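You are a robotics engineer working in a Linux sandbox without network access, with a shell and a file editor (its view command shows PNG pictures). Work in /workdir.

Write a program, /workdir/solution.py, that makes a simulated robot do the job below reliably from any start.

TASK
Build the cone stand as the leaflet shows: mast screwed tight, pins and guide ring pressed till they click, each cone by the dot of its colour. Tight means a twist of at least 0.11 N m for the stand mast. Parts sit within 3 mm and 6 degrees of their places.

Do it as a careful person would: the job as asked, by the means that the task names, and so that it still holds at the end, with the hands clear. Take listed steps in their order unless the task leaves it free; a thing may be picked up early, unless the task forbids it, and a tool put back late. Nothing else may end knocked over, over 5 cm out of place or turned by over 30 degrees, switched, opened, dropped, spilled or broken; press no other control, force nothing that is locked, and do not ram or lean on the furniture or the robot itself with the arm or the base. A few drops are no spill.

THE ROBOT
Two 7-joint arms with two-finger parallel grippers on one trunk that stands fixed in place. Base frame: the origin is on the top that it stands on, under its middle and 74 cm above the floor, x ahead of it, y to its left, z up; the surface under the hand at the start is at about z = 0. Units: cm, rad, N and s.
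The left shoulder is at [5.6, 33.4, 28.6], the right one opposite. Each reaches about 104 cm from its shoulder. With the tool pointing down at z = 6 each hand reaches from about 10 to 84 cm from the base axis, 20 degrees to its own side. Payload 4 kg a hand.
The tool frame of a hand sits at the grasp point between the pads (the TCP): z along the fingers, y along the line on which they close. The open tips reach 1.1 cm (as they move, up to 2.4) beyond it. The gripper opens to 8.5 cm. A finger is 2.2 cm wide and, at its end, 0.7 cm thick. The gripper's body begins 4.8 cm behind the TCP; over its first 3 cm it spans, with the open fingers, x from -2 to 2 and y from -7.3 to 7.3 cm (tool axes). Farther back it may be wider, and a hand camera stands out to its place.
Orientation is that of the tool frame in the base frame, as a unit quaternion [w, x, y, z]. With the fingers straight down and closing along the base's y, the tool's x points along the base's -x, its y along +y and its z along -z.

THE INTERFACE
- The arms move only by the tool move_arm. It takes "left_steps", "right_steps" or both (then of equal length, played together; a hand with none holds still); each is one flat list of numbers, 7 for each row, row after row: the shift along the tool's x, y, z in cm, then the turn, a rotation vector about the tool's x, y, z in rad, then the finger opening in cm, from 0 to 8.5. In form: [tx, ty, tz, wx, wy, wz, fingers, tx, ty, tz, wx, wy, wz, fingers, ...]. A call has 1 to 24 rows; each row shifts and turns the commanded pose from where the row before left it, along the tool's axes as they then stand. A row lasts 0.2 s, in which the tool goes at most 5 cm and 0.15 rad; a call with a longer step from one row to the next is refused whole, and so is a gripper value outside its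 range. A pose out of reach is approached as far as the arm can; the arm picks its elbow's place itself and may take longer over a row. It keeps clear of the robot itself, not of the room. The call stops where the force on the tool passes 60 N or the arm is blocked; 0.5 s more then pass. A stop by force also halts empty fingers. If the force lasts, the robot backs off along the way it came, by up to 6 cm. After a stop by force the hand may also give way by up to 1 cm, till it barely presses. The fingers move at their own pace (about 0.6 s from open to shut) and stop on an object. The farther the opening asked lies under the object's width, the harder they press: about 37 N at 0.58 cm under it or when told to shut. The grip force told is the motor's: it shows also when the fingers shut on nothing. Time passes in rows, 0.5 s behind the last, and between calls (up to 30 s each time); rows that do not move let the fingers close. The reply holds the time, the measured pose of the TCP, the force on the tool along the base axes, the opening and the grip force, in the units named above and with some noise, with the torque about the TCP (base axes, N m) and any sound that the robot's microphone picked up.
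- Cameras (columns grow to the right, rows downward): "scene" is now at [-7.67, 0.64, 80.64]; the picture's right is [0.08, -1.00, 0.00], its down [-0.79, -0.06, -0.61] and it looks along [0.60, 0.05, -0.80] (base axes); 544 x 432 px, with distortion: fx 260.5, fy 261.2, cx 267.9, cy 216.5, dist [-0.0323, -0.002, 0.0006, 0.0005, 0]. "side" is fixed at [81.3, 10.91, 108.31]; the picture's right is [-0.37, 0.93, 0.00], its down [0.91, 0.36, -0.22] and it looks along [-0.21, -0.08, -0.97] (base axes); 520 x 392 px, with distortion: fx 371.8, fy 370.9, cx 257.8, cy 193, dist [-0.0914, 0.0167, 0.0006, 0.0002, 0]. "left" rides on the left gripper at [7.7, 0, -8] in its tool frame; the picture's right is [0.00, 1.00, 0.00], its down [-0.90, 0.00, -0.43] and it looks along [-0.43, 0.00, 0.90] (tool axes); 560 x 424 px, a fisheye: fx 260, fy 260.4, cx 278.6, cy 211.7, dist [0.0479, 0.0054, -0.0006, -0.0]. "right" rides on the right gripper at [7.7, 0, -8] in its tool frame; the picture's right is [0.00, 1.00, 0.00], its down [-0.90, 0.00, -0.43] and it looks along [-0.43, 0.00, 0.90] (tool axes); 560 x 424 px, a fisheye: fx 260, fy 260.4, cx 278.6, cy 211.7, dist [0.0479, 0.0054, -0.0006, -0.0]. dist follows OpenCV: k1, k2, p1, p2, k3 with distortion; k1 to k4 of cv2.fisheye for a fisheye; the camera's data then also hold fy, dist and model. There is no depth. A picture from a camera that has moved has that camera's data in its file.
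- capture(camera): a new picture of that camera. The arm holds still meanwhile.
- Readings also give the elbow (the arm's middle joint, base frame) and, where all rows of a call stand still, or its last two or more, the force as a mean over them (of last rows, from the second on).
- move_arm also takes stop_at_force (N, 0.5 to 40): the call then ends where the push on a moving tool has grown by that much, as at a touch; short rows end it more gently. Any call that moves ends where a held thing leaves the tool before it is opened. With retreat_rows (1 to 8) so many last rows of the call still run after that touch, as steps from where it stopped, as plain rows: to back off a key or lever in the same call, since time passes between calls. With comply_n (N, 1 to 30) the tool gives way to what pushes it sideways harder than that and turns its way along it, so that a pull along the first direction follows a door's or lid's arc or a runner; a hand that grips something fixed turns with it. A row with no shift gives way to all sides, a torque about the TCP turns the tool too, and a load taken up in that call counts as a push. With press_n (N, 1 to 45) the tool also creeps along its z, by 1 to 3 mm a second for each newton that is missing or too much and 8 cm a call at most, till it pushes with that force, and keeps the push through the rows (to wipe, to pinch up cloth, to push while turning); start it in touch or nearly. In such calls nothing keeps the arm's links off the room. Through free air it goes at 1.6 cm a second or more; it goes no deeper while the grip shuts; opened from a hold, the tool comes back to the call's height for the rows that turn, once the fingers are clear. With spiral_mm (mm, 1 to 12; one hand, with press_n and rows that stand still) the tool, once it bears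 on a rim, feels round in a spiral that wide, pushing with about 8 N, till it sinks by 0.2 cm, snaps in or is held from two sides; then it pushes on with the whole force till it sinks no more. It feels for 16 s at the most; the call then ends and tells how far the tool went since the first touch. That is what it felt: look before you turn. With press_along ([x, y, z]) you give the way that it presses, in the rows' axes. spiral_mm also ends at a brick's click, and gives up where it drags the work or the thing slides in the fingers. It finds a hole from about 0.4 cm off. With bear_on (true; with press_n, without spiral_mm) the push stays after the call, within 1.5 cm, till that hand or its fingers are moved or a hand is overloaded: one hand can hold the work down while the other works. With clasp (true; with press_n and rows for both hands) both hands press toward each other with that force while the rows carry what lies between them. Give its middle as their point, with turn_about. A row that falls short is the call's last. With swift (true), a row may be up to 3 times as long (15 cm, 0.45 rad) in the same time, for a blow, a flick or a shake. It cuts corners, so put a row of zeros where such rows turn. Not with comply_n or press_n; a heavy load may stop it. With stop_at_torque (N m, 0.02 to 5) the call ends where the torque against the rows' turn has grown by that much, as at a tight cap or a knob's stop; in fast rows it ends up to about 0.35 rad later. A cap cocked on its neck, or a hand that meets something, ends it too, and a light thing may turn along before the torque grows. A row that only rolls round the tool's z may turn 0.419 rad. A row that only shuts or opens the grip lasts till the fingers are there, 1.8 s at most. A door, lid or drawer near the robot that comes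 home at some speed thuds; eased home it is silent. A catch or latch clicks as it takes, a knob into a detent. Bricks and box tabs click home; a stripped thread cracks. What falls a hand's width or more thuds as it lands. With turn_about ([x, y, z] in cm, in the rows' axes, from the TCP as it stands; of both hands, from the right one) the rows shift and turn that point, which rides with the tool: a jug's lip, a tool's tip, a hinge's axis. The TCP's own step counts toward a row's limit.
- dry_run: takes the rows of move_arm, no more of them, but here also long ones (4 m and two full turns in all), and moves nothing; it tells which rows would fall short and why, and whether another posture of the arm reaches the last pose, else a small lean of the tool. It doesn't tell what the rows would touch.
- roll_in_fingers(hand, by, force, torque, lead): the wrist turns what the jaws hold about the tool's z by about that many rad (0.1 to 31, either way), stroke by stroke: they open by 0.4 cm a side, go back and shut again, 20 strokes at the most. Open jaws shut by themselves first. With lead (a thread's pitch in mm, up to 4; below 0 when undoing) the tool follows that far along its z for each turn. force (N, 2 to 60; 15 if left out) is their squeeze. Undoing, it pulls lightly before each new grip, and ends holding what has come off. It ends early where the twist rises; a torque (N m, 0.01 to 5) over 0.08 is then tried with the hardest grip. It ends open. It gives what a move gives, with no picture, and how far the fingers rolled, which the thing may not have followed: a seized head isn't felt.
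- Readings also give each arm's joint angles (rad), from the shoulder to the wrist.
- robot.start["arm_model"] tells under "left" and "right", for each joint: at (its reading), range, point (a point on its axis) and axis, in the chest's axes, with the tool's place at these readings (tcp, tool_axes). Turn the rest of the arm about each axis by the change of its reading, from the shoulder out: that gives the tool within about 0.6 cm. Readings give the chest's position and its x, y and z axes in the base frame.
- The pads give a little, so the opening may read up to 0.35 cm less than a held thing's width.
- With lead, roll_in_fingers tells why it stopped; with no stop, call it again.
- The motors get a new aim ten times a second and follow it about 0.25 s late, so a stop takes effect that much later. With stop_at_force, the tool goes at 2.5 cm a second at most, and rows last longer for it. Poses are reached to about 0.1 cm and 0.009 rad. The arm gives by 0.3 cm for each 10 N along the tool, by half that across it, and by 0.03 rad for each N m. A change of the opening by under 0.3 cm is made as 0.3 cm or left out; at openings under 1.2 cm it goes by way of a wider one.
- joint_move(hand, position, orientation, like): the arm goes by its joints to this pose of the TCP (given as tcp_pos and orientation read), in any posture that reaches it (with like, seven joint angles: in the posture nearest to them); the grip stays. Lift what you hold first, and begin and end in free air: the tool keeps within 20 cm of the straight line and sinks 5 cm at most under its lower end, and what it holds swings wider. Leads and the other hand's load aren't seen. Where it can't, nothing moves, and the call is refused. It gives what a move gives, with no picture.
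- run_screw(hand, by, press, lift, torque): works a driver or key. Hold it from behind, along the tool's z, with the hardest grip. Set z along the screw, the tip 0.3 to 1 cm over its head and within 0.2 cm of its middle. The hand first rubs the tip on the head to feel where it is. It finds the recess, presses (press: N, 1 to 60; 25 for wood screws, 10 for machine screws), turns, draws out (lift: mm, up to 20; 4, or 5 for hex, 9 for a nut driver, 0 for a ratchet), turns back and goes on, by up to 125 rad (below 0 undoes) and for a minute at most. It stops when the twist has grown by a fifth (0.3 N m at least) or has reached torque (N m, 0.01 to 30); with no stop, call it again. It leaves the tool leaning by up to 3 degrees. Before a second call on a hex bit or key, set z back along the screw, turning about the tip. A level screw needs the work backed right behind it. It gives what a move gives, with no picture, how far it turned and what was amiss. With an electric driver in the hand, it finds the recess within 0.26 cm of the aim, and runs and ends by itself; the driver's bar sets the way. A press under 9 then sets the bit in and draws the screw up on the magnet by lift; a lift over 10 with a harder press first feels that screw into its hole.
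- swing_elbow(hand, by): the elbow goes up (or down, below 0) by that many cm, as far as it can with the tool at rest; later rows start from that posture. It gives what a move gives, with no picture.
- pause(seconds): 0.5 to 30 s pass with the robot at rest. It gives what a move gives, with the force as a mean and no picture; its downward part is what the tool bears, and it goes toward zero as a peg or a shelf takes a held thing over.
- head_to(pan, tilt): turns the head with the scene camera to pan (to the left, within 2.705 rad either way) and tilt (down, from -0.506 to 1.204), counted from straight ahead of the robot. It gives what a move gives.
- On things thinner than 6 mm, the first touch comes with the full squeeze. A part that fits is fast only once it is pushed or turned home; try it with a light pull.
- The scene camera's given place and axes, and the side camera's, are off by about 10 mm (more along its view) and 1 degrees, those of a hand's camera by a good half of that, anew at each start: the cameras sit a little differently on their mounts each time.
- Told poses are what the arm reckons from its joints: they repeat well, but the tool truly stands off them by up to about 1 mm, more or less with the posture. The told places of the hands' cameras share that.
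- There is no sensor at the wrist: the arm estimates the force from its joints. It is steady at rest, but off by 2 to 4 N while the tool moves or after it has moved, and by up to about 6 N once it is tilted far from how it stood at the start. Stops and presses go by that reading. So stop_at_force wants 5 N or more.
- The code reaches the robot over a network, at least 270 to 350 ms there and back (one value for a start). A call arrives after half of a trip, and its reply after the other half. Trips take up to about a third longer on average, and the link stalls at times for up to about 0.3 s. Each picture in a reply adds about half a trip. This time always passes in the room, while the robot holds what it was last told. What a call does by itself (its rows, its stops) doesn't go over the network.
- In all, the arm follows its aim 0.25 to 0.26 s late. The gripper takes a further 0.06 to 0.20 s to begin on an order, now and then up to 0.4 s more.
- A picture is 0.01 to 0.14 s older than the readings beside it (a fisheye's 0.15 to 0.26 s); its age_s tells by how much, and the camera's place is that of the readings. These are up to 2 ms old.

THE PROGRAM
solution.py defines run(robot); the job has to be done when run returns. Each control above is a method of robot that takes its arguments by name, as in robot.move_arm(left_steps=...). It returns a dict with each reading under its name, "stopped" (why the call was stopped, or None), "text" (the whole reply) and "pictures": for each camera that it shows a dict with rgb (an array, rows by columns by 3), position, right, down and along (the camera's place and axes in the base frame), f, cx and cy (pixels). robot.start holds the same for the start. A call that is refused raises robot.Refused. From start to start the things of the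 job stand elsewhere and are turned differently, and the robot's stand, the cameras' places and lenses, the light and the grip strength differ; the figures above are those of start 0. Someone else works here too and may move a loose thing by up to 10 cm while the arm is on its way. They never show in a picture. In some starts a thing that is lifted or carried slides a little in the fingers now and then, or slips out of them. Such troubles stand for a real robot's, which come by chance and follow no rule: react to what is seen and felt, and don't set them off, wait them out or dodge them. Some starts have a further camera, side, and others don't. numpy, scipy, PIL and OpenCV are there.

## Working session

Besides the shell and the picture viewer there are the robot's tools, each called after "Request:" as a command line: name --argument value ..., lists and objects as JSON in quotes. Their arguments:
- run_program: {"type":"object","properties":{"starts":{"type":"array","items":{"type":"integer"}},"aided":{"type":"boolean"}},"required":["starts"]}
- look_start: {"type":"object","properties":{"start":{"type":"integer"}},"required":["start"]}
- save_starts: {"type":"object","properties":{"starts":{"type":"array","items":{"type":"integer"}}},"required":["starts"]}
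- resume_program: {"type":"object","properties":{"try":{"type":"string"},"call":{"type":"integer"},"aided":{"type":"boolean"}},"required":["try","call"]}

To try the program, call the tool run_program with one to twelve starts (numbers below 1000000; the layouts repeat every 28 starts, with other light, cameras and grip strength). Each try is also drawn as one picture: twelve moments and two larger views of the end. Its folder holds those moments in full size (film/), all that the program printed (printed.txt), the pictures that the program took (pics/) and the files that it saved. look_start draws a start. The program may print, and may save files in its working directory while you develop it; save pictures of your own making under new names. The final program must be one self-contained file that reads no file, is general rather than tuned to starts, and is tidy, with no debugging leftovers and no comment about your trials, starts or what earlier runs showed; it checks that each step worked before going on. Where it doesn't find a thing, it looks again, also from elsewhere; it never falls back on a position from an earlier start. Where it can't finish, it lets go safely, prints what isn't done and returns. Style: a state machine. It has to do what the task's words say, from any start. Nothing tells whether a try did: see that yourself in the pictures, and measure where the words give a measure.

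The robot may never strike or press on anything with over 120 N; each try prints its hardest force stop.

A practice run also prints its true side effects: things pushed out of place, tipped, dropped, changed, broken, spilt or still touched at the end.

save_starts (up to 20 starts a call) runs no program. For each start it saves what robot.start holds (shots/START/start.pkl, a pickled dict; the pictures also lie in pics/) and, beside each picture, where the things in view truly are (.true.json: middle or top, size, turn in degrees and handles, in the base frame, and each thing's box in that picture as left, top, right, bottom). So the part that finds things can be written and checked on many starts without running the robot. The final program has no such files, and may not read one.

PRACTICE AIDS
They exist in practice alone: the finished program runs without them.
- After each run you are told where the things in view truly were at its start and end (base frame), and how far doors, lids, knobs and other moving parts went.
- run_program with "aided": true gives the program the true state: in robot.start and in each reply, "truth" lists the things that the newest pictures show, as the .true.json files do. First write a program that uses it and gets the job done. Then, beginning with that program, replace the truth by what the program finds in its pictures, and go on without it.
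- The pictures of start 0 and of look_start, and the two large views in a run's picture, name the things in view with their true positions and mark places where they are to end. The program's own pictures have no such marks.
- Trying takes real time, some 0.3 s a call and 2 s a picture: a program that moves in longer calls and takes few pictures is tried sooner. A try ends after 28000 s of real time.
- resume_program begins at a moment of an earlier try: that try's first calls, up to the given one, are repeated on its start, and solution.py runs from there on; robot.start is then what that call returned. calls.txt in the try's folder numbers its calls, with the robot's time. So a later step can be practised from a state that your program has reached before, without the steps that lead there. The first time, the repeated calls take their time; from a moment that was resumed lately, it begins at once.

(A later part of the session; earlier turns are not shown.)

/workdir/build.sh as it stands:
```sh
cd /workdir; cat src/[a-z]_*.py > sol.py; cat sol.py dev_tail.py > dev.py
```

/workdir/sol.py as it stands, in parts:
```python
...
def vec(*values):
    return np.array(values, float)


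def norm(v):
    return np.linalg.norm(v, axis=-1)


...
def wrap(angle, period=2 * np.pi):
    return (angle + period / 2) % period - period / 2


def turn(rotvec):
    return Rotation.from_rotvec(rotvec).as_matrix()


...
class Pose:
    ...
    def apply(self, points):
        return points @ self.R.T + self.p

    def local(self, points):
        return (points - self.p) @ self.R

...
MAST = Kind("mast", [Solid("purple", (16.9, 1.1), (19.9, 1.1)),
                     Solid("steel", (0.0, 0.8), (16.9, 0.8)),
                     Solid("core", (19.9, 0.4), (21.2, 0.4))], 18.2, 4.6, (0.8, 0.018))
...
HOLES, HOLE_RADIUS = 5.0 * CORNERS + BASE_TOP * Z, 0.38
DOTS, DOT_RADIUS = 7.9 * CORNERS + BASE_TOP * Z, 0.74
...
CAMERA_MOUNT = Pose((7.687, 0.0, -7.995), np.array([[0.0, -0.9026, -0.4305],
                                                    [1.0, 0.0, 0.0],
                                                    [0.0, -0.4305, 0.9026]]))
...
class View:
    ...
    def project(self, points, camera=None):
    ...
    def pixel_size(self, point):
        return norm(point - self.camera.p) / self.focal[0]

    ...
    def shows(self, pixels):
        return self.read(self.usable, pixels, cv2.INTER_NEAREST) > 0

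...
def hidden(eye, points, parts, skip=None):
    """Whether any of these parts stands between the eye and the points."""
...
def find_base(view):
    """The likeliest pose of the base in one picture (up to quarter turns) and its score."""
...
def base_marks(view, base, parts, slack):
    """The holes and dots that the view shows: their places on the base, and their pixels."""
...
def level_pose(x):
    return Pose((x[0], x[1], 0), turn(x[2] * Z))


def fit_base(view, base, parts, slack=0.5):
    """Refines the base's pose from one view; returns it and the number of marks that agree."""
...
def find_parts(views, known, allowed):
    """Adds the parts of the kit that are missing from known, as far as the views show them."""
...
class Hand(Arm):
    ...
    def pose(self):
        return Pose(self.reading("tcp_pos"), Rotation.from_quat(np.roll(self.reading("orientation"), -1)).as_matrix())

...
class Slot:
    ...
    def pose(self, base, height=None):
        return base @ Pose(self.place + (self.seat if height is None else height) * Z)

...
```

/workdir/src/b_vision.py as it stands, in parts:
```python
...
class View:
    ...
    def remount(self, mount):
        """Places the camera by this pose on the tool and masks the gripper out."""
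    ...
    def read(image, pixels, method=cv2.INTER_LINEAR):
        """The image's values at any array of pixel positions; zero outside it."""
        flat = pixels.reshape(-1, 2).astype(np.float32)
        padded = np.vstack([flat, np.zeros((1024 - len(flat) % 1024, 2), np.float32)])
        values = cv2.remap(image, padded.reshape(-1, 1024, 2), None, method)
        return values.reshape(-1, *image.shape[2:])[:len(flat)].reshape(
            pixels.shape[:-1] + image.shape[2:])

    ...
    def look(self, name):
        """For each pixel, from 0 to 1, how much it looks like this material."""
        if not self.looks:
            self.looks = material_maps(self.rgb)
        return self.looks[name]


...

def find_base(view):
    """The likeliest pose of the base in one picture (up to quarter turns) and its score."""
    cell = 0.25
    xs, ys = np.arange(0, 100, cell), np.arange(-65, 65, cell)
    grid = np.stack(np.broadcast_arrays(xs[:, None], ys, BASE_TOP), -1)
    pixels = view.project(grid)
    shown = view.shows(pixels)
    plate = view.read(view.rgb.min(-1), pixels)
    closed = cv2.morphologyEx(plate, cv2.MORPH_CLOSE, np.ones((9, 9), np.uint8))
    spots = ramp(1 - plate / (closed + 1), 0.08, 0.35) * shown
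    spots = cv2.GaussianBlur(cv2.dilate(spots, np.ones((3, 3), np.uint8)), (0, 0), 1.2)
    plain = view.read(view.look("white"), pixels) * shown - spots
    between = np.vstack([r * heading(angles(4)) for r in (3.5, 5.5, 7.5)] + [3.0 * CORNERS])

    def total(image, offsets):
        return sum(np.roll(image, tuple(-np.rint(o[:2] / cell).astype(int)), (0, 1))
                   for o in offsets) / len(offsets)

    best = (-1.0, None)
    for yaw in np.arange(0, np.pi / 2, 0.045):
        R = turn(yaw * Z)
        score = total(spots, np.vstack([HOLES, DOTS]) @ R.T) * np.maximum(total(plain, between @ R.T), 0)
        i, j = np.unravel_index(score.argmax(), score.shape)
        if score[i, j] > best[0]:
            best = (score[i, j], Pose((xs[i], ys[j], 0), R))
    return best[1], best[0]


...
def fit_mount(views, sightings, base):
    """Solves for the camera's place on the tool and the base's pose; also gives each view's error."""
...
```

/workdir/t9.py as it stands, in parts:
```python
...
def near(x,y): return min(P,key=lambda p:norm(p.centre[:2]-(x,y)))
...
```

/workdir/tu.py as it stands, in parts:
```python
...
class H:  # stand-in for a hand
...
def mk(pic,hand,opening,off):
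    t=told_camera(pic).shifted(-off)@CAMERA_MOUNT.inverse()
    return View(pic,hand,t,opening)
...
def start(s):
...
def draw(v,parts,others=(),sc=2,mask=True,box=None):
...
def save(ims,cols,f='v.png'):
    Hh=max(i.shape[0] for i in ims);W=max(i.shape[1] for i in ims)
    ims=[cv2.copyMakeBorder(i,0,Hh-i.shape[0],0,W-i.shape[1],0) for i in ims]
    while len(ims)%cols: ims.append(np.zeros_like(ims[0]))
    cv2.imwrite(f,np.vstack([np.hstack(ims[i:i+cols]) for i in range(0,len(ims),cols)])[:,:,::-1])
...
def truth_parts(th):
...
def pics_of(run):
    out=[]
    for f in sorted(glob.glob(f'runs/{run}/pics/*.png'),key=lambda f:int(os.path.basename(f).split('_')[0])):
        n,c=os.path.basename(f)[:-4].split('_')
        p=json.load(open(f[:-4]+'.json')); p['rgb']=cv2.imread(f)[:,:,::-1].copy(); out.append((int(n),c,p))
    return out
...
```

```bash
cd /workdir; export OMP_NUM_THREADS=1 OPENBLAS_NUM_THREADS=1; ls runs/014_start2; cat >> tu.py <<'E'
def load(run):
    """log entries, with the pictures put back"""
    log=pickle.load(open(f'runs/{run}/log.pkl','rb')); pics=[x for x in pics_of(run) if x[0]>0]
    i=0
    for e in log[1:]:
        if e[0]=='capture' and not isinstance(e[2],str):
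            c=e[1]['camera']
            while pics[i][1]!=c: i+=1
            e[2]['pictures'][c]['rgb']=pics[i][2]['rgb']; e[2]['n']=pics[i][0]; i+=1
    return log
def log_views(log):
    hands={}
    for h in('left','right'): hands[h]=H(); hands[h].name=h
    vs=[]
    for k,(name,kw,r,b) in enumerate(log):
        if name=='capture' and kw['camera'] in hands:
            h=kw['camera']; v=mk(r['pictures'][h],hands[h],b['hands'][h]['opening'],b['hands'][h]['offset']); v.k=k; v.n=r['n']; v.bel=b; v.reply=r; vs.append(v)
    return vs,hands
def true_things(s): return start(s%28)[2]
E
cat > t14.py <<'E'
from tu import *
runs=sorted(glob.glob('runs/014_*'))
data={}
for r in runs:
    run=r[5:]; s=int(run.split('start')[1]); log=load(run); vs,hands=log_views(log)
    T=[t for t in true_things(s) if 'base' in t['name']][0]
    rec=[]
    for v in vs:
        b,sc=find_base(v)
        if sc<0.35 or norm(b.p[:2]-T['centre'][:2])>3: 
            if v.bel['state']=='calibrate': print(run,v.n,'nobase',round(sc,2))
            continue
        b=level_pose([*b.p[:2],np.radians(T['yaw'])+wrap(b.yaw-np.radians(T['yaw']),np.pi/2)])
        b,n=fit_base(v,b,[]); m,px=base_marks(v,b,[],0.4)
        v.rgb=None; v.looks={}; v.usable=None; v.reply=None; st=v.bel['state']; v.bel=None; hn=v.hand.name; v.hand=None
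        rec.append((hn,st,v,m,px,b))
    print(run,[(h[0],st[0],len(m)) for h,st,v,m,px,b in rec])
    data[s]=(T,rec)
pickle.dump(data,open('cal14.pkl','wb'))
E
python3 t14.py | tr -d "'(), " | cut -c1-150
```

```text
calls.txt
film
film.png
log.pkl
pics
printed.txt
solution.py
014_start2[lc8lc7lc8lc7lc6lc6rc8rc8rc6rc8rc8rc7rs8ls8ls7]
014_start28[lc8lc8lc4lc7lc4lc7rc8rc7rc8rc7rc6rc8rs7ls8ls6ls6]
014_start31[lc8lc7lc6lc8lc7lc7rc8rc8rc7rc8rc8rc6rs7ls8ls7ls6]
014_start36[lc8lc8lc7lc7lc8lc8rc8rc8rc7rc8rc6rc8rs4ls6ls8]
014_start37[lc8lc7lc4lc7lc4lc7rc8rc8rc6rc8rc8rc7ls8ls8ls7]
014_start4023nobase0.7
014_start40[lc8lc7lc8lc8lc8rc8rc8rc8rc8rc8rc7rs8ls8ls5ls7]
014_start44[lc8lc7lc7lc7lc6lc7rc8rc8rc7rc8rc8rc7rs8ls7ls8ls7ls8]
014_start45[lc8lc8lc6lc8lc8lc8rc8rc7rc8rc7rc7rc8rs4ls8]
014_start46[lc8lc7lc6lc7lc7lc8rc8rc8rc8rc7rc8rc7rs7ls8ls7]
014_start49[lc8lc7lc7lc8lc6lc7rc8rc8rc5rc8rc7rc8rs8ls8ls5ls6]
014_start5[lc8lc7lc7lc8lc7lc7rc8rc8rc7rc8rc7rc6rs6rs7ls8ls8ls7]
014_start51[lc8lc8lc8lc8lc8lc8rc8rc8rc8rc7rc6rc8ls8ls8ls8ls7]
```

```bash
cd /workdir; export OMP_NUM_THREADS=1 OPENBLAS_NUM_THREADS=1; cat > t15.py <<'E'
from tu import *
data=pickle.load(open('cal14.pkl','rb'))
def fit(rec,free):
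    # x: base3, mount6, fscale, holescale, dotscale, z
    def proj(x,v,m):
        sc=np.where(abs(m[:,:1])<6,1+x[10],1+x[11]); mm=m*np.c_[sc,sc,np.ones(len(m))]+x[12]*Z
        u=v.project(level_pose(x).apply(mm),v.tool@CAMERA_MOUNT@Pose(x[3:6],turn(x[6:9])))
        return (u-v.centre)*(1+x[9])+v.centre
    def res(x):
        return np.r_[np.concatenate([(proj(x,v,m)-px).ravel() for _,_,v,m,px,b in rec]),0.3*x[3:6]/0.6,0.3*x[6:9]/0.015,x[9:]*np.where(free,1,1e4)]
    b=rec[0][5]
    f=least_squares(res,np.r_[b.p[:2],b.yaw,np.zeros(10)],loss='soft_l1',f_scale=0.4,x_scale=[1,1,.1,1,1,1,.05,.05,.05,.05,.05,.05,1])
    return f.x,np.sqrt(np.mean(f.fun[:-10]**2))
for free in ([0,0,0,0],[1,0,0,0],[0,1,1,0],[1,1,1,1]):
    print('free',free)
    out=[]
    for s,(T,rec) in data.items():
        row=[]
        for h in('left','right'):
            x,e=fit([r for r in rec if r[0]==h and r[1]=='calibrate'],np.array(free,bool))
            row.append(np.r_[x[:2]-T['centre'][:2],np.degrees(wrap(x[2]-np.radians(T['yaw']))),x[3:6],np.degrees(x[6:9]),100*x[9:12],x[12],e])
        out.append(row)
        if free in([0,0,0,0],): print(s,*[np.round(r,2).tolist()[:9]+[round(r[-1],2)] for r in row])
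    out=np.array(out); np.set_printoptions(precision=2,suppress=True,linewidth=200)
    print('mean',out.reshape(-1,14).mean(0)); print('std ',out.reshape(-1,14).std(0)); print('LR  ',(out[:,0,:3]-out[:,1,:3]).mean(0),(out[:,0,:3]-out[:,1,:3]).std(0))
E
python3 t15.py | sed 's/np.float64//g'
```

```text
free [0, 0, 0, 0]
2 [-0.06, 0.1, 0.21, -0.67, -0.44, -0.49, 0.43, 0.22, 0.11, (0.38)] [0.04, 0.07, 0.06, -0.11, -0.45, 0.48, -0.4, 0.16, 0.27, (0.15)]
28 [0.01, 0.04, 0.3, -0.04, 0.27, -1.34, 0.62, 0.63, -0.03, (0.16)] [0.01, 0.05, 0.17, 0.36, -0.19, 0.36, 0.04, 0.16, -0.18, (0.24)]
31 [0.05, -0.15, 0.08, -0.21, 0.11, -0.61, 0.09, -0.52, 0.11, (0.19)] [-0.02, -0.04, 0.19, 0.38, -0.3, 0.29, -0.52, 0.27, -0.39, (0.17)]
36 [0.04, -0.02, -0.19, 0.31, -0.05, -0.04, -0.21, -0.46, -0.36, (0.14)] [0.04, 0.0, -0.14, -0.34, -0.52, -0.21, -0.04, -0.37, -0.26, (0.18)]
37 [0.01, -0.06, 0.08, 0.56, -0.12, -1.39, -0.31, 0.13, 0.47, (0.14)] [0.12, -0.03, 0.15, 0.38, -0.13, 0.58, -0.15, -0.18, 0.42, (0.17)]
40 [-0.03, 0.02, 0.17, 0.18, -0.35, 0.67, 0.42, 0.1, 0.49, (0.17)] [-0.02, -0.01, 0.11, -0.12, 0.27, 0.31, 0.06, -0.09, -0.2, (0.21)]
44 [0.04, 0.02, 0.32, 0.33, 0.25, -0.32, 0.07, 0.06, 0.01, (0.14)] [0.05, -0.02, 0.24, -0.53, 0.17, 0.1, 0.31, 0.11, -0.41, (0.12)]
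45 [0.08, -0.01, 0.08, -0.02, 0.49, 0.75, -0.26, 0.82, -0.28, (0.16)] [0.08, 0.13, 0.05, 0.16, 0.49, -0.1, -0.05, 0.29, -0.18, (0.15)]
46 [0.05, 0.0, 0.05, -0.92, -0.09, 1.08, -0.31, -0.81, 0.26, (0.2)] [-0.03, 0.11, 0.05, -0.14, 0.39, 0.07, -0.01, 0.29, -0.24, (0.19)]
49 [-0.05, 0.02, -0.36, 0.11, -0.46, -0.17, 0.06, 0.37, -0.27, (0.17)] [-0.03, 0.05, -0.34, 0.35, -0.39, 0.82, 0.37, -0.1, -0.78, (0.15)]
5 [-0.07, 0.05, -0.27, 0.35, 0.16, 0.44, -0.53, -0.02, 0.13, (0.19)] [0.01, -0.02, -0.3, 0.08, -0.46, 0.77, 0.14, 0.31, 0.45, (0.13)]
51 [0.07, 0.11, 0.43, 0.21, -0.85, -0.3, 0.3, 0.5, -0.2, (0.21)] [0.07, 0.04, 0.4, -0.05, 0.35, -0.26, -0.29, 0.29, -0.24, (0.19)]
mean [ 0.02  0.02  0.06  0.02 -0.08  0.06 -0.01  0.09 -0.05  0.   -0.    0.    0.    0.18]
std  [0.05 0.06 0.22 0.36 0.36 0.62 0.31 0.36 0.32 0.   0.   0.   0.   0.05]
LR   [-0.02 -0.02  0.02] [0.06 0.07 0.08]
free [1, 0, 0, 0]
mean [ 0.02  0.02  0.06  0.02 -0.08  0.05 -0.    0.09 -0.05  0.03 -0.    0.   -0.    0.18]
std  [0.05 0.06 0.22 0.36 0.36 0.62 0.3  0.36 0.32 0.21 0.   0.   0.   0.05]
LR   [-0.02 -0.02  0.02] [0.06 0.07 0.07]
free [0, 1, 1, 0]
mean [ 0.02  0.02  0.06  0.02 -0.08  0.06 -0.    0.09 -0.05  0.   -0.05  0.03  0.    0.17]
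std  [0.05 0.06 0.22 0.36 0.36 0.61 0.31 0.36 0.32 0.   0.16 0.16 0.   0.04]
LR   [-0.02 -0.02  0.02] [0.06 0.07 0.07]
free [1, 1, 1, 1]
mean [ 0.02  0.02  0.06  0.02 -0.08  0.05 -0.01  0.09 -0.05  0.04 -0.04  0.05 -0.    0.16]
std  [0.05 0.06 0.22 0.36 0.37 0.62 0.3  0.36 0.33 0.16 0.13 0.13 0.09 0.02]
LR   [-0.02 -0.02  0.02] [0.06 0.06 0.07]
```

```bash
cd /workdir; export OMP_NUM_THREADS=1 OPENBLAS_NUM_THREADS=1; cat > t.py <<'E'
from tu import *
log=load('014_start40'); vs,hands=log_views(log)
v=[v for v in vs if v.n==23][0]; b,sc=find_base(v); print(b.p,b.yaw,sc)
im=draw(v,[],sc=1.5)
for u in v.project(b.apply(np.vstack([HOLES,DOTS]))): cv2.circle(im,tuple((u*1.5).astype(int)),6,(255,0,0),1)
save([im],1)
E
python3 t.py
```

```text
[11.5  1.   0. ] 1.125 0.69934374
```

View /workdir/v.png

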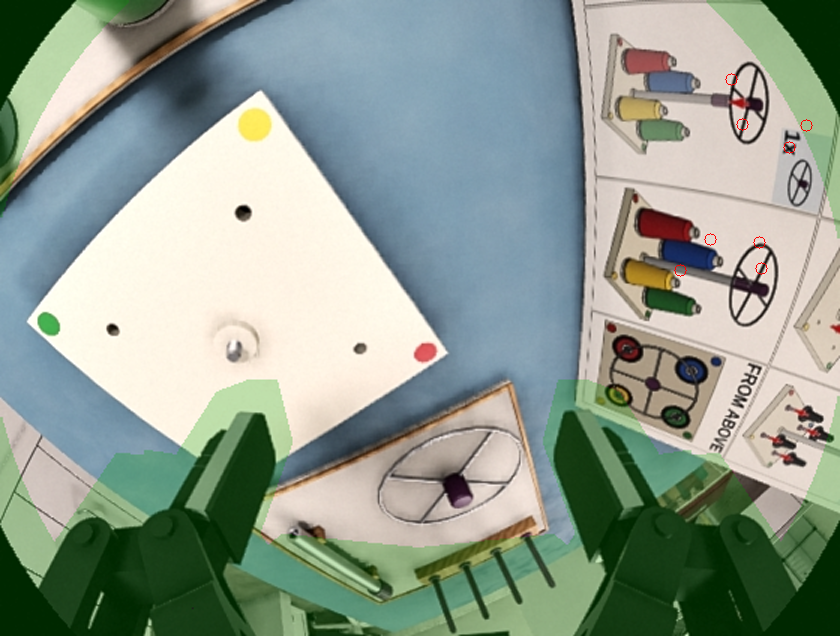

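```bash
cd /workdir; export OMP_NUM_THREADS=1 OPENBLAS_NUM_THREADS=1; python3 - <<'E'
s=open('src/b_vision.py').read()
s=s.replace('''def find_base(view):
    """The likeliest pose of the base in one picture (up to quarter turns) and its score."""
    cell = 0.25
    xs, ys = np.arange(0, 100, cell), np.arange(-65, 65, cell)
''','''def find_base(view, near, reach):
    """The likeliest pose of the base (up to quarter turns) within reach of a point, and its score."""
    cell = 0.25
    steps = np.arange(-reach - 12, reach + 12, cell)
    xs, ys = near[0] + steps, near[1] + steps
''')
s=s.replace('''    plain = view.read(view.look("white"), pixels) * shown - spots
''','''    plain = view.read(view.look("white"), pixels) * shown - spots
    within = norm((grid - near)[..., :2]) < reach
''')
s=s.replace('''        i, j = np.unravel_index(score.argmax(), score.shape)''','''        i, j = np.unravel_index((score * within).argmax(), score.shape)''')
open('src/b_vision.py','w').write(s)
E
sh build.sh
cat >> tu.py <<'E'
def calibrated(run,s=None):
    s=int(run.split('start')[1]) if s is None else s
    log=load(run); vs,hands=log_views(log); th=true_things(s)
    T=[t for t in th if 'base' in t['name']][0]; base=level_pose([*T['centre'][:2],np.radians(T['yaw'])])
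    for h,hd in hands.items():
        cv=[v for v in vs if v.hand is hd and v.bel['state']=='calibrate']; sg=[]
        for v in cv:
            b,sc=find_base(v,base.p,4); b=level_pose([*b.p[:2],base.yaw+wrap(b.yaw-base.yaw,np.pi/2)])
            sg.append(base_marks(v,fit_base(v,b,[])[0],[],0.4))
        hd.mount,b,e=fit_mount(cv,sg,base)
    for v in vs: v.remount(v.hand.mount)
    return log,vs,b,th
E
cat > t16.py <<'E'
from tu import *
import sys
for r in sys.argv[1:]:
    run='014_start'+r; log,vs,base,th=calibrated(run); TP=truth_parts(th)
    leaf=Pose(*vs[-1].bel['leaflet'])
    allowed=lambda p: np.any(abs(leaf.local(p)[:2])>[21,9.65])
    cal=[v for v in vs if v.bel['state']=='calibrate']; sv=[v for v in vs if v.bel['state']=='survey']
    aim=lambda v: v.tool.apply(CAMERA_MOUNT.p+34*vec(-0.3,0,0.954))
    sv.sort(key=lambda v:norm(aim(v)-base.p))
    parts=[]
    for n in (0,5,10,15):
        t=time.time(); views=cal+sv[:n]
        parts=find_parts(views,parts,allowed)
        errs=[]
        for p in TP:
            c=[q for q in parts if q.kind is p.kind]
            d=min([q.centre-p.centre for q in c],key=norm,default=None)
            errs.append('MISS' if d is None or norm(d)>2 else f'{norm(d[:2]):.1f}/{d[2]:.1f}')
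        print(r,n,len(parts),f'{time.time()-t:.0f}s',' '.join(p.kind.name[:2]+':'+e for p,e in zip(TP,errs) if e=='MISS' or max(abs(float(x)) for x in e.split('/'))>0.15),flush=True)
        if len(parts)==14: break
E
(python3 t16.py 28 2 31 5 36 37 > o1.txt &  python3 t16.py 40 44 45 46 49 51 > o2.txt; wait); cat o1.txt o2.txt
```

```text
28 0 11 13s re:0.4/0.1 ye:MISS ho:0.2/-1.5 pi:MISS pi:MISS pi:0.2/0.2 pi:0.3/0.1 ma:0.6/-0.3
28 5 14 6s re:0.4/0.1 ye:MISS ho:0.2/-1.5 pi:0.2/0.2 pi:0.3/0.1 ma:0.6/-0.3
2 0 10 7s gr:0.2/0.1 bl:0.2/0.0 pi:MISS pi:MISS pi:MISS pi:MISS ma:0.3/-0.0
2 5 14 1s gr:0.2/0.1 bl:0.2/0.0 pi:0.1/-0.2 pi:0.1/0.8 pi:0.2/-0.0 pi:0.2/0.0 ma:0.3/-0.0
31 0 8 10s ye:MISS bl:MISS pi:MISS pi:MISS pi:MISS pi:MISS
31 5 11 11s ye:MISS bl:0.0/0.2 pi:MISS pi:MISS pi:0.1/-0.3 pi:0.1/-0.3
31 10 14 1s bl:0.0/0.2 pi:0.2/-0.0 pi:0.2/-0.0 pi:0.1/-0.3 pi:0.1/-0.3
5 0 10 8s ye:0.1/-0.3 pi:MISS pi:MISS pi:MISS pi:MISS ma:0.6/-0.1
5 5 12 4s ye:0.1/-0.3 pi:0.1/-0.3 pi:MISS pi:MISS ma:0.6/-0.1
5 10 12 4s ye:0.1/-0.3 pi:0.1/-0.3 pi:MISS pi:MISS ma:0.6/-0.1
5 15 12 3s ye:0.1/-0.3 pi:0.1/-0.3 pi:MISS pi:MISS ma:0.6/-0.1
36 0 13 12s ho:0.5/-0.7 ye:0.3/0.3 pi:MISS pi:0.9/0.3 pi:0.5/-0.0 ma:0.7/0.1
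36 5 14 4s ho:0.5/-0.7 ye:0.3/0.3 pi:MISS pi:0.9/0.3 pi:0.5/-0.0 ma:0.7/0.1
37 0 9 10s ho:0.2/-0.1 ho:0.1/-0.2 ye:MISS ho:0.1/-0.2 gr:0.0/0.2 pi:MISS pi:MISS pi:MISS pi:MISS ma:0.3/0.1
37 5 13 6s ho:0.2/-0.1 ho:0.1/-0.2 ye:MISS ho:0.1/-0.2 gr:0.0/0.2 pi:0.1/-0.2 pi:0.1/-0.2 ma:0.3/0.1
37 10 13 7s ho:0.2/-0.1 ho:0.1/-0.2 ye:MISS ho:0.1/-0.2 gr:0.0/0.2 pi:0.1/-0.2 pi:0.1/-0.2 ma:0.3/0.1
37 15 14 0s ho:0.2/-0.1 ho:0.1/-0.2 ho:0.1/-0.2 gr:0.0/0.2 pi:0.1/-0.2 pi:0.1/-0.2 ma:0.3/0.1
40 0 12 9s bl:0.2/0.2 pi:MISS pi:0.1/0.8 pi:MISS pi:0.2/0.1 ma:1.6/-0.5
40 5 14 0s bl:0.2/0.2 pi:0.1/0.8 pi:0.2/0.1 ma:1.6/-0.5
44 0 6 17s ho:MISS re:MISS ho:MISS ye:MISS pi:MISS pi:MISS pi:MISS pi:MISS ma:MISS
44 5 10 14s ho:1.1/0.6 re:MISS ye:MISS pi:MISS pi:MISS pi:MISS pi:0.1/-0.2 ma:0.2/-0.0
44 10 11 3s ho:1.1/0.6 re:MISS ye:0.0/0.2 pi:MISS pi:MISS pi:MISS pi:0.1/-0.2 ma:0.2/-0.0
44 15 11 3s ho:1.1/0.6 re:MISS ye:0.0/0.2 pi:MISS pi:MISS pi:MISS pi:0.1/-0.2 ma:0.2/-0.0
45 0 13 9s ho:0.2/-0.3 ho:0.1/-0.2 ye:MISS pi:0.6/-0.2 pi:0.2/-0.2 ma:0.8/-0.2
45 5 14 0s ho:0.2/-0.3 ho:0.1/-0.2 ye:0.2/0.2 pi:0.6/-0.2 pi:0.2/-0.2 ma:0.8/-0.2
46 0 10 20s ho:MISS re:0.1/0.2 ye:MISS pi:MISS pi:MISS pi:MISS pi:MISS ma:0.5/0.3
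46 5 14 10s ho:MISS re:0.1/0.2 ye:0.2/0.5 pi:MISS pi:MISS ma:0.5/0.3
49 0 11 10s ye:MISS pi:MISS pi:MISS pi:0.1/0.9 ma:0.2/0.1
49 5 13 5s pi:MISS pi:0.1/0.9 ma:0.2/0.1
49 10 14 0s pi:0.1/0.9 ma:0.2/0.1
51 0 13 11s ho:MISS pi:0.2/-0.1 pi:0.2/-0.1 ma:0.1/0.2
51 5 14 1s ho:0.2/-0.2 pi:0.2/-0.1 pi:0.2/-0.1 ma:0.1/0.2
```

```bash
cd /workdir; export OMP_NUM_THREADS=1 OPENBLAS_NUM_THREADS=1; cat > t.py <<'E'
from tu import *
ims=[]
for r in ('44','5','46'):
    log,vs,base,th=calibrated('014_start'+r); TP=truth_parts(th)
    sv=[v for v in vs if v.bel['state']=='survey']
    aim=lambda v: v.tool.apply(CAMERA_MOUNT.p+34*vec(-0.3,0,0.954))
    for a in (vec(48,-23,0),vec(48,46,0)):
        v=min(sv,key=lambda v:norm(aim(v)-a)); ims.append(draw(v,[],sc=1.4,mask=False)[:480])
save(ims,2)
E
python3 t.py
```

```text
(no output)
```

View /workdir/v.png

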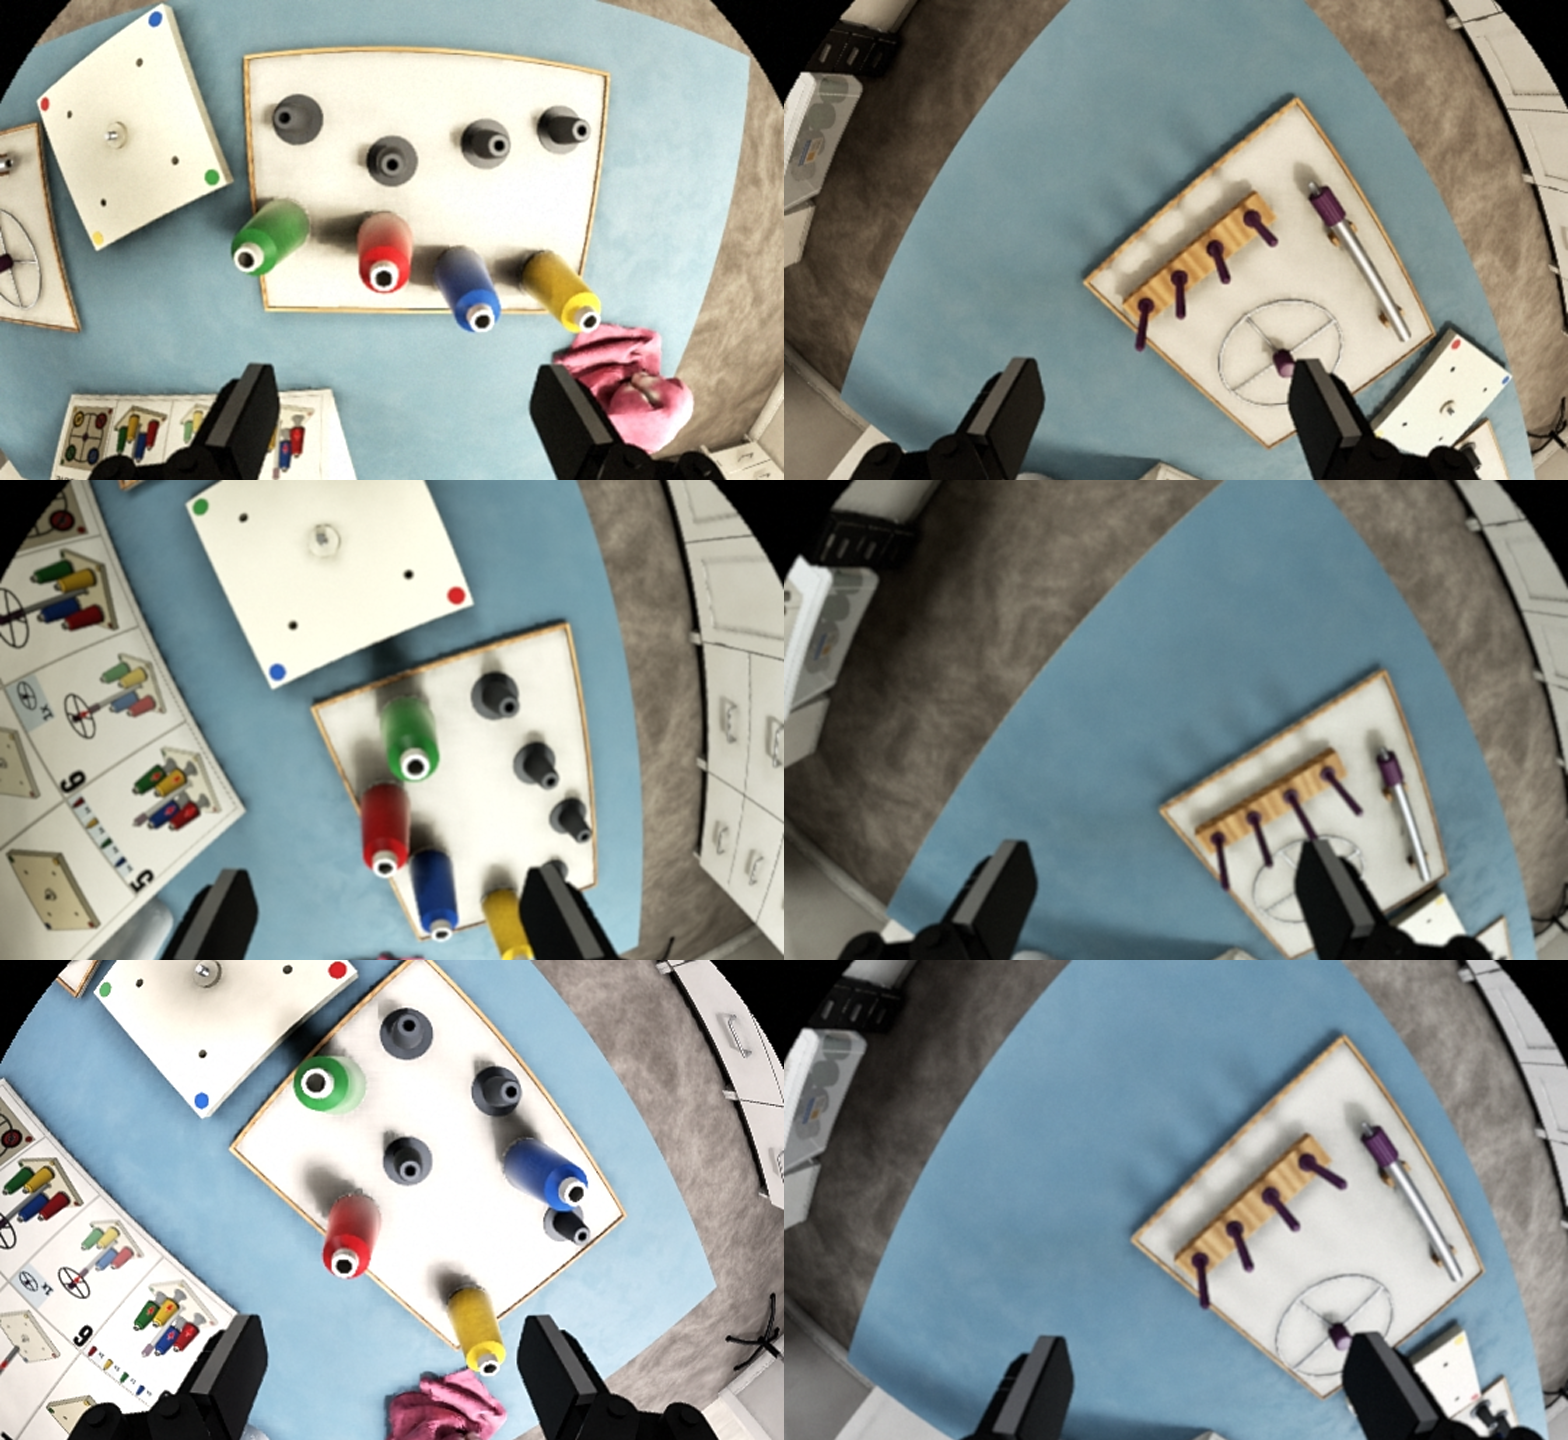

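```bash
cd /workdir; export OMP_NUM_THREADS=1 OPENBLAS_NUM_THREADS=1; cat > t17.py <<'E'
from tu import *
import sys
D={}
for r in sys.argv[2:]:
    log,vs,base,th=calibrated('014_start'+r); TP=truth_parts(th)
    # flip the mast if need be
    m=[p for p in TP if p.kind is MAST][0]
    for v in vs:
        sm=cv2.GaussianBlur(v.rgb,(0,0),0.7)
        for p in TP:
            if v.pixel_size(p.centre)>0.2: continue
            for s in p.kind.solids:
                pts=p.pose.apply(s.inside); px=v.project(pts)
                ok=v.shows(px)&~hidden(v.camera.p,pts,[q for q in TP if q is not p])&~hidden(v.camera.p,pts,[p],s)
                if ok.sum(): D.setdefault((p.kind.name,s.look),[]).append((r,v.hand.name,v.read(sm,px)[ok],np.percentile(sm.max(-1),90),v.read(v.look(s.look),px)[ok] if s.look!='core' else 0))
        t=(v.look('table')>0.5)&(v.usable>0)
        D.setdefault(('table','table'),[]).append((r,v.hand.name,sm[t][::300],np.percentile(sm.max(-1),90),1))
        D.setdefault(('all','all'),[]).append((r,v.hand.name,sm[v.usable>0][::100],np.percentile(sm.max(-1),90),1))
        v.looks={}
pickle.dump(D,open(sys.argv[1],'wb'))
E
(python3 t17.py c1.pkl 28 2 31 5 36 37 &  python3 t17.py c2.pkl 40 44 45 46 49 51; wait)
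cat > t.py <<'E'
import pickle,numpy as np,cv2
D=pickle.load(open('c1.pkl','rb'))
for k,v in pickle.load(open('c2.pkl','rb')).items(): D[k]+=v
ims=[]
for k in [('all','all'),('table','table'),('pin','purple'),('mast','purple'),('guide ring','purple'),('holder','dark'),('red cone','red'),('yellow cone','yellow'),('green cone','green'),('blue cone','blue'),('mast','steel'),('holder','steel')]:
    c=np.vstack([e[2] for e in D[k]]); lg=np.log(c+8); r,b=lg[:,0]-lg[:,1],lg[:,2]-lg[:,1]
    im=np.full((380,380,3),255,np.uint8); S=100
    for t in np.arange(-1.5,2,0.5):
        cv2.line(im,(int(160+t*S),0),(int(160+t*S),380),(200,200,200) if t else (0,0,0)); cv2.line(im,(0,int(190-t*S)),(380,int(190-t*S)),(200,200,200) if t else (0,0,0))
    idx=np.random.permutation(len(c))[:30000]
    im[np.clip(190-b[idx]*S,0,379).astype(int),np.clip(160+r[idx]*S,0,379).astype(int)]=np.clip(c[idx][:,::-1],0,220)
    cv2.putText(im,' '.join(k),(3,14),0,0.5,(0,0,0)); ims.append(im)
    if k[0] not in('all','table'):
        print(k,[round(float(np.mean(np.concatenate([e[4] for e in D[k] if e[:2]==key]))),1) for key in sorted({e[:2] for e in D[k]})])
cv2.imwrite('v.png',np.vstack([np.hstack(ims[i:i+4]) for i in (0,4,8)]))
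E
python3 t.py
```

```text
('pin', 'purple') [0.7, 0.0, 0.6, 0.4, 0.8, 0.2, 0.6, 0.7, 0.5, 0.2, 0.7, 0.4, 0.8, 0.5, 0.7, 0.7, 0.3, 0.4, 0.3, 0.7, 0.6]
('mast', 'purple') [0.9, 0.7, 0.9, 0.9, 1.0, 0.9, 0.8, 0.9, 0.7, 0.9, 0.9, 0.8, 0.9, 0.7, 0.0, 0.0, 0.0, 0.0, 0.9, 0.6, 0.9, 0.6]
('guide ring', 'purple') [0.9, 1.0, 1.0, 1.0, 1.0, 0.9, 1.0, 0.9, 0.9, 0.9, 1.0, 1.0, 0.7, 0.6, 1.0, 1.0, 1.0, 1.0, 0.9, 1.0, 0.9, 0.9, 1.0, 1.0]
('holder', 'dark') [1.0, 1.0, 0.9, 0.9, 1.0, 0.9, 1.0, 1.0, 0.9, 0.9, 1.0, 0.9, 0.9, 0.9, 1.0, 0.9, 0.9, 0.9, 1.0, 1.0, 1.0, 1.0, 1.0, 1.0]
('red cone', 'red') [1.0, 1.0, 1.0, 1.0, 1.0, 1.0, 1.0, 1.0, 0.9, 1.0, 1.0, 1.0, 1.0, 1.0, 1.0, 1.0, 1.0, 1.0, 1.0, 1.0, 1.0, 1.0, 1.0, 1.0]
('yellow cone', 'yellow') [1.0, 1.0, 1.0, 1.0, 1.0, 1.0, 1.0, 1.0, 1.0, 0.9, 1.0, 1.0, 1.0, 1.0, 1.0, 1.0, 1.0, 1.0, 1.0, 1.0, 1.0, 1.0]
('green cone', 'green') [1.0, 1.0, 1.0, 1.0, 1.0, 1.0, 1.0, 1.0, 1.0, 1.0, 1.0, 1.0, 1.0, 1.0, 1.0, 1.0, 1.0, 1.0, 1.0, 1.0, 1.0, 1.0, 1.0, 1.0]
('blue cone', 'blue') [1.0, 1.0, 0.8, 0.9, 0.9, 1.0, 0.9, 1.0, 0.9, 0.9, 1.0, 1.0, 0.9, 0.8, 1.0, 1.0, 1.0, 1.0, 1.0, 1.0, 1.0, 1.0, 0.9, 0.9]
('mast', 'steel') [1.0, 1.0, 1.0, 1.0, 1.0, 1.0, 1.0, 1.0, 1.0, 1.0, 1.0, 1.0, 0.9, 1.0, 1.0, 1.0, 0.8, 0.9, 0.8, 1.0, 1.0, 1.0, 1.0, 1.0]
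('holder', 'steel') [1.0, 1.0, 1.0, 1.0, 1.0, 1.0, 1.0, 1.0, 1.0, 1.0, 1.0, 1.0, 0.9, 1.0, 1.0, 1.0, 1.0, 1.0, 1.0, 1.0, 1.0, 1.0, 1.0, 1.0]
```

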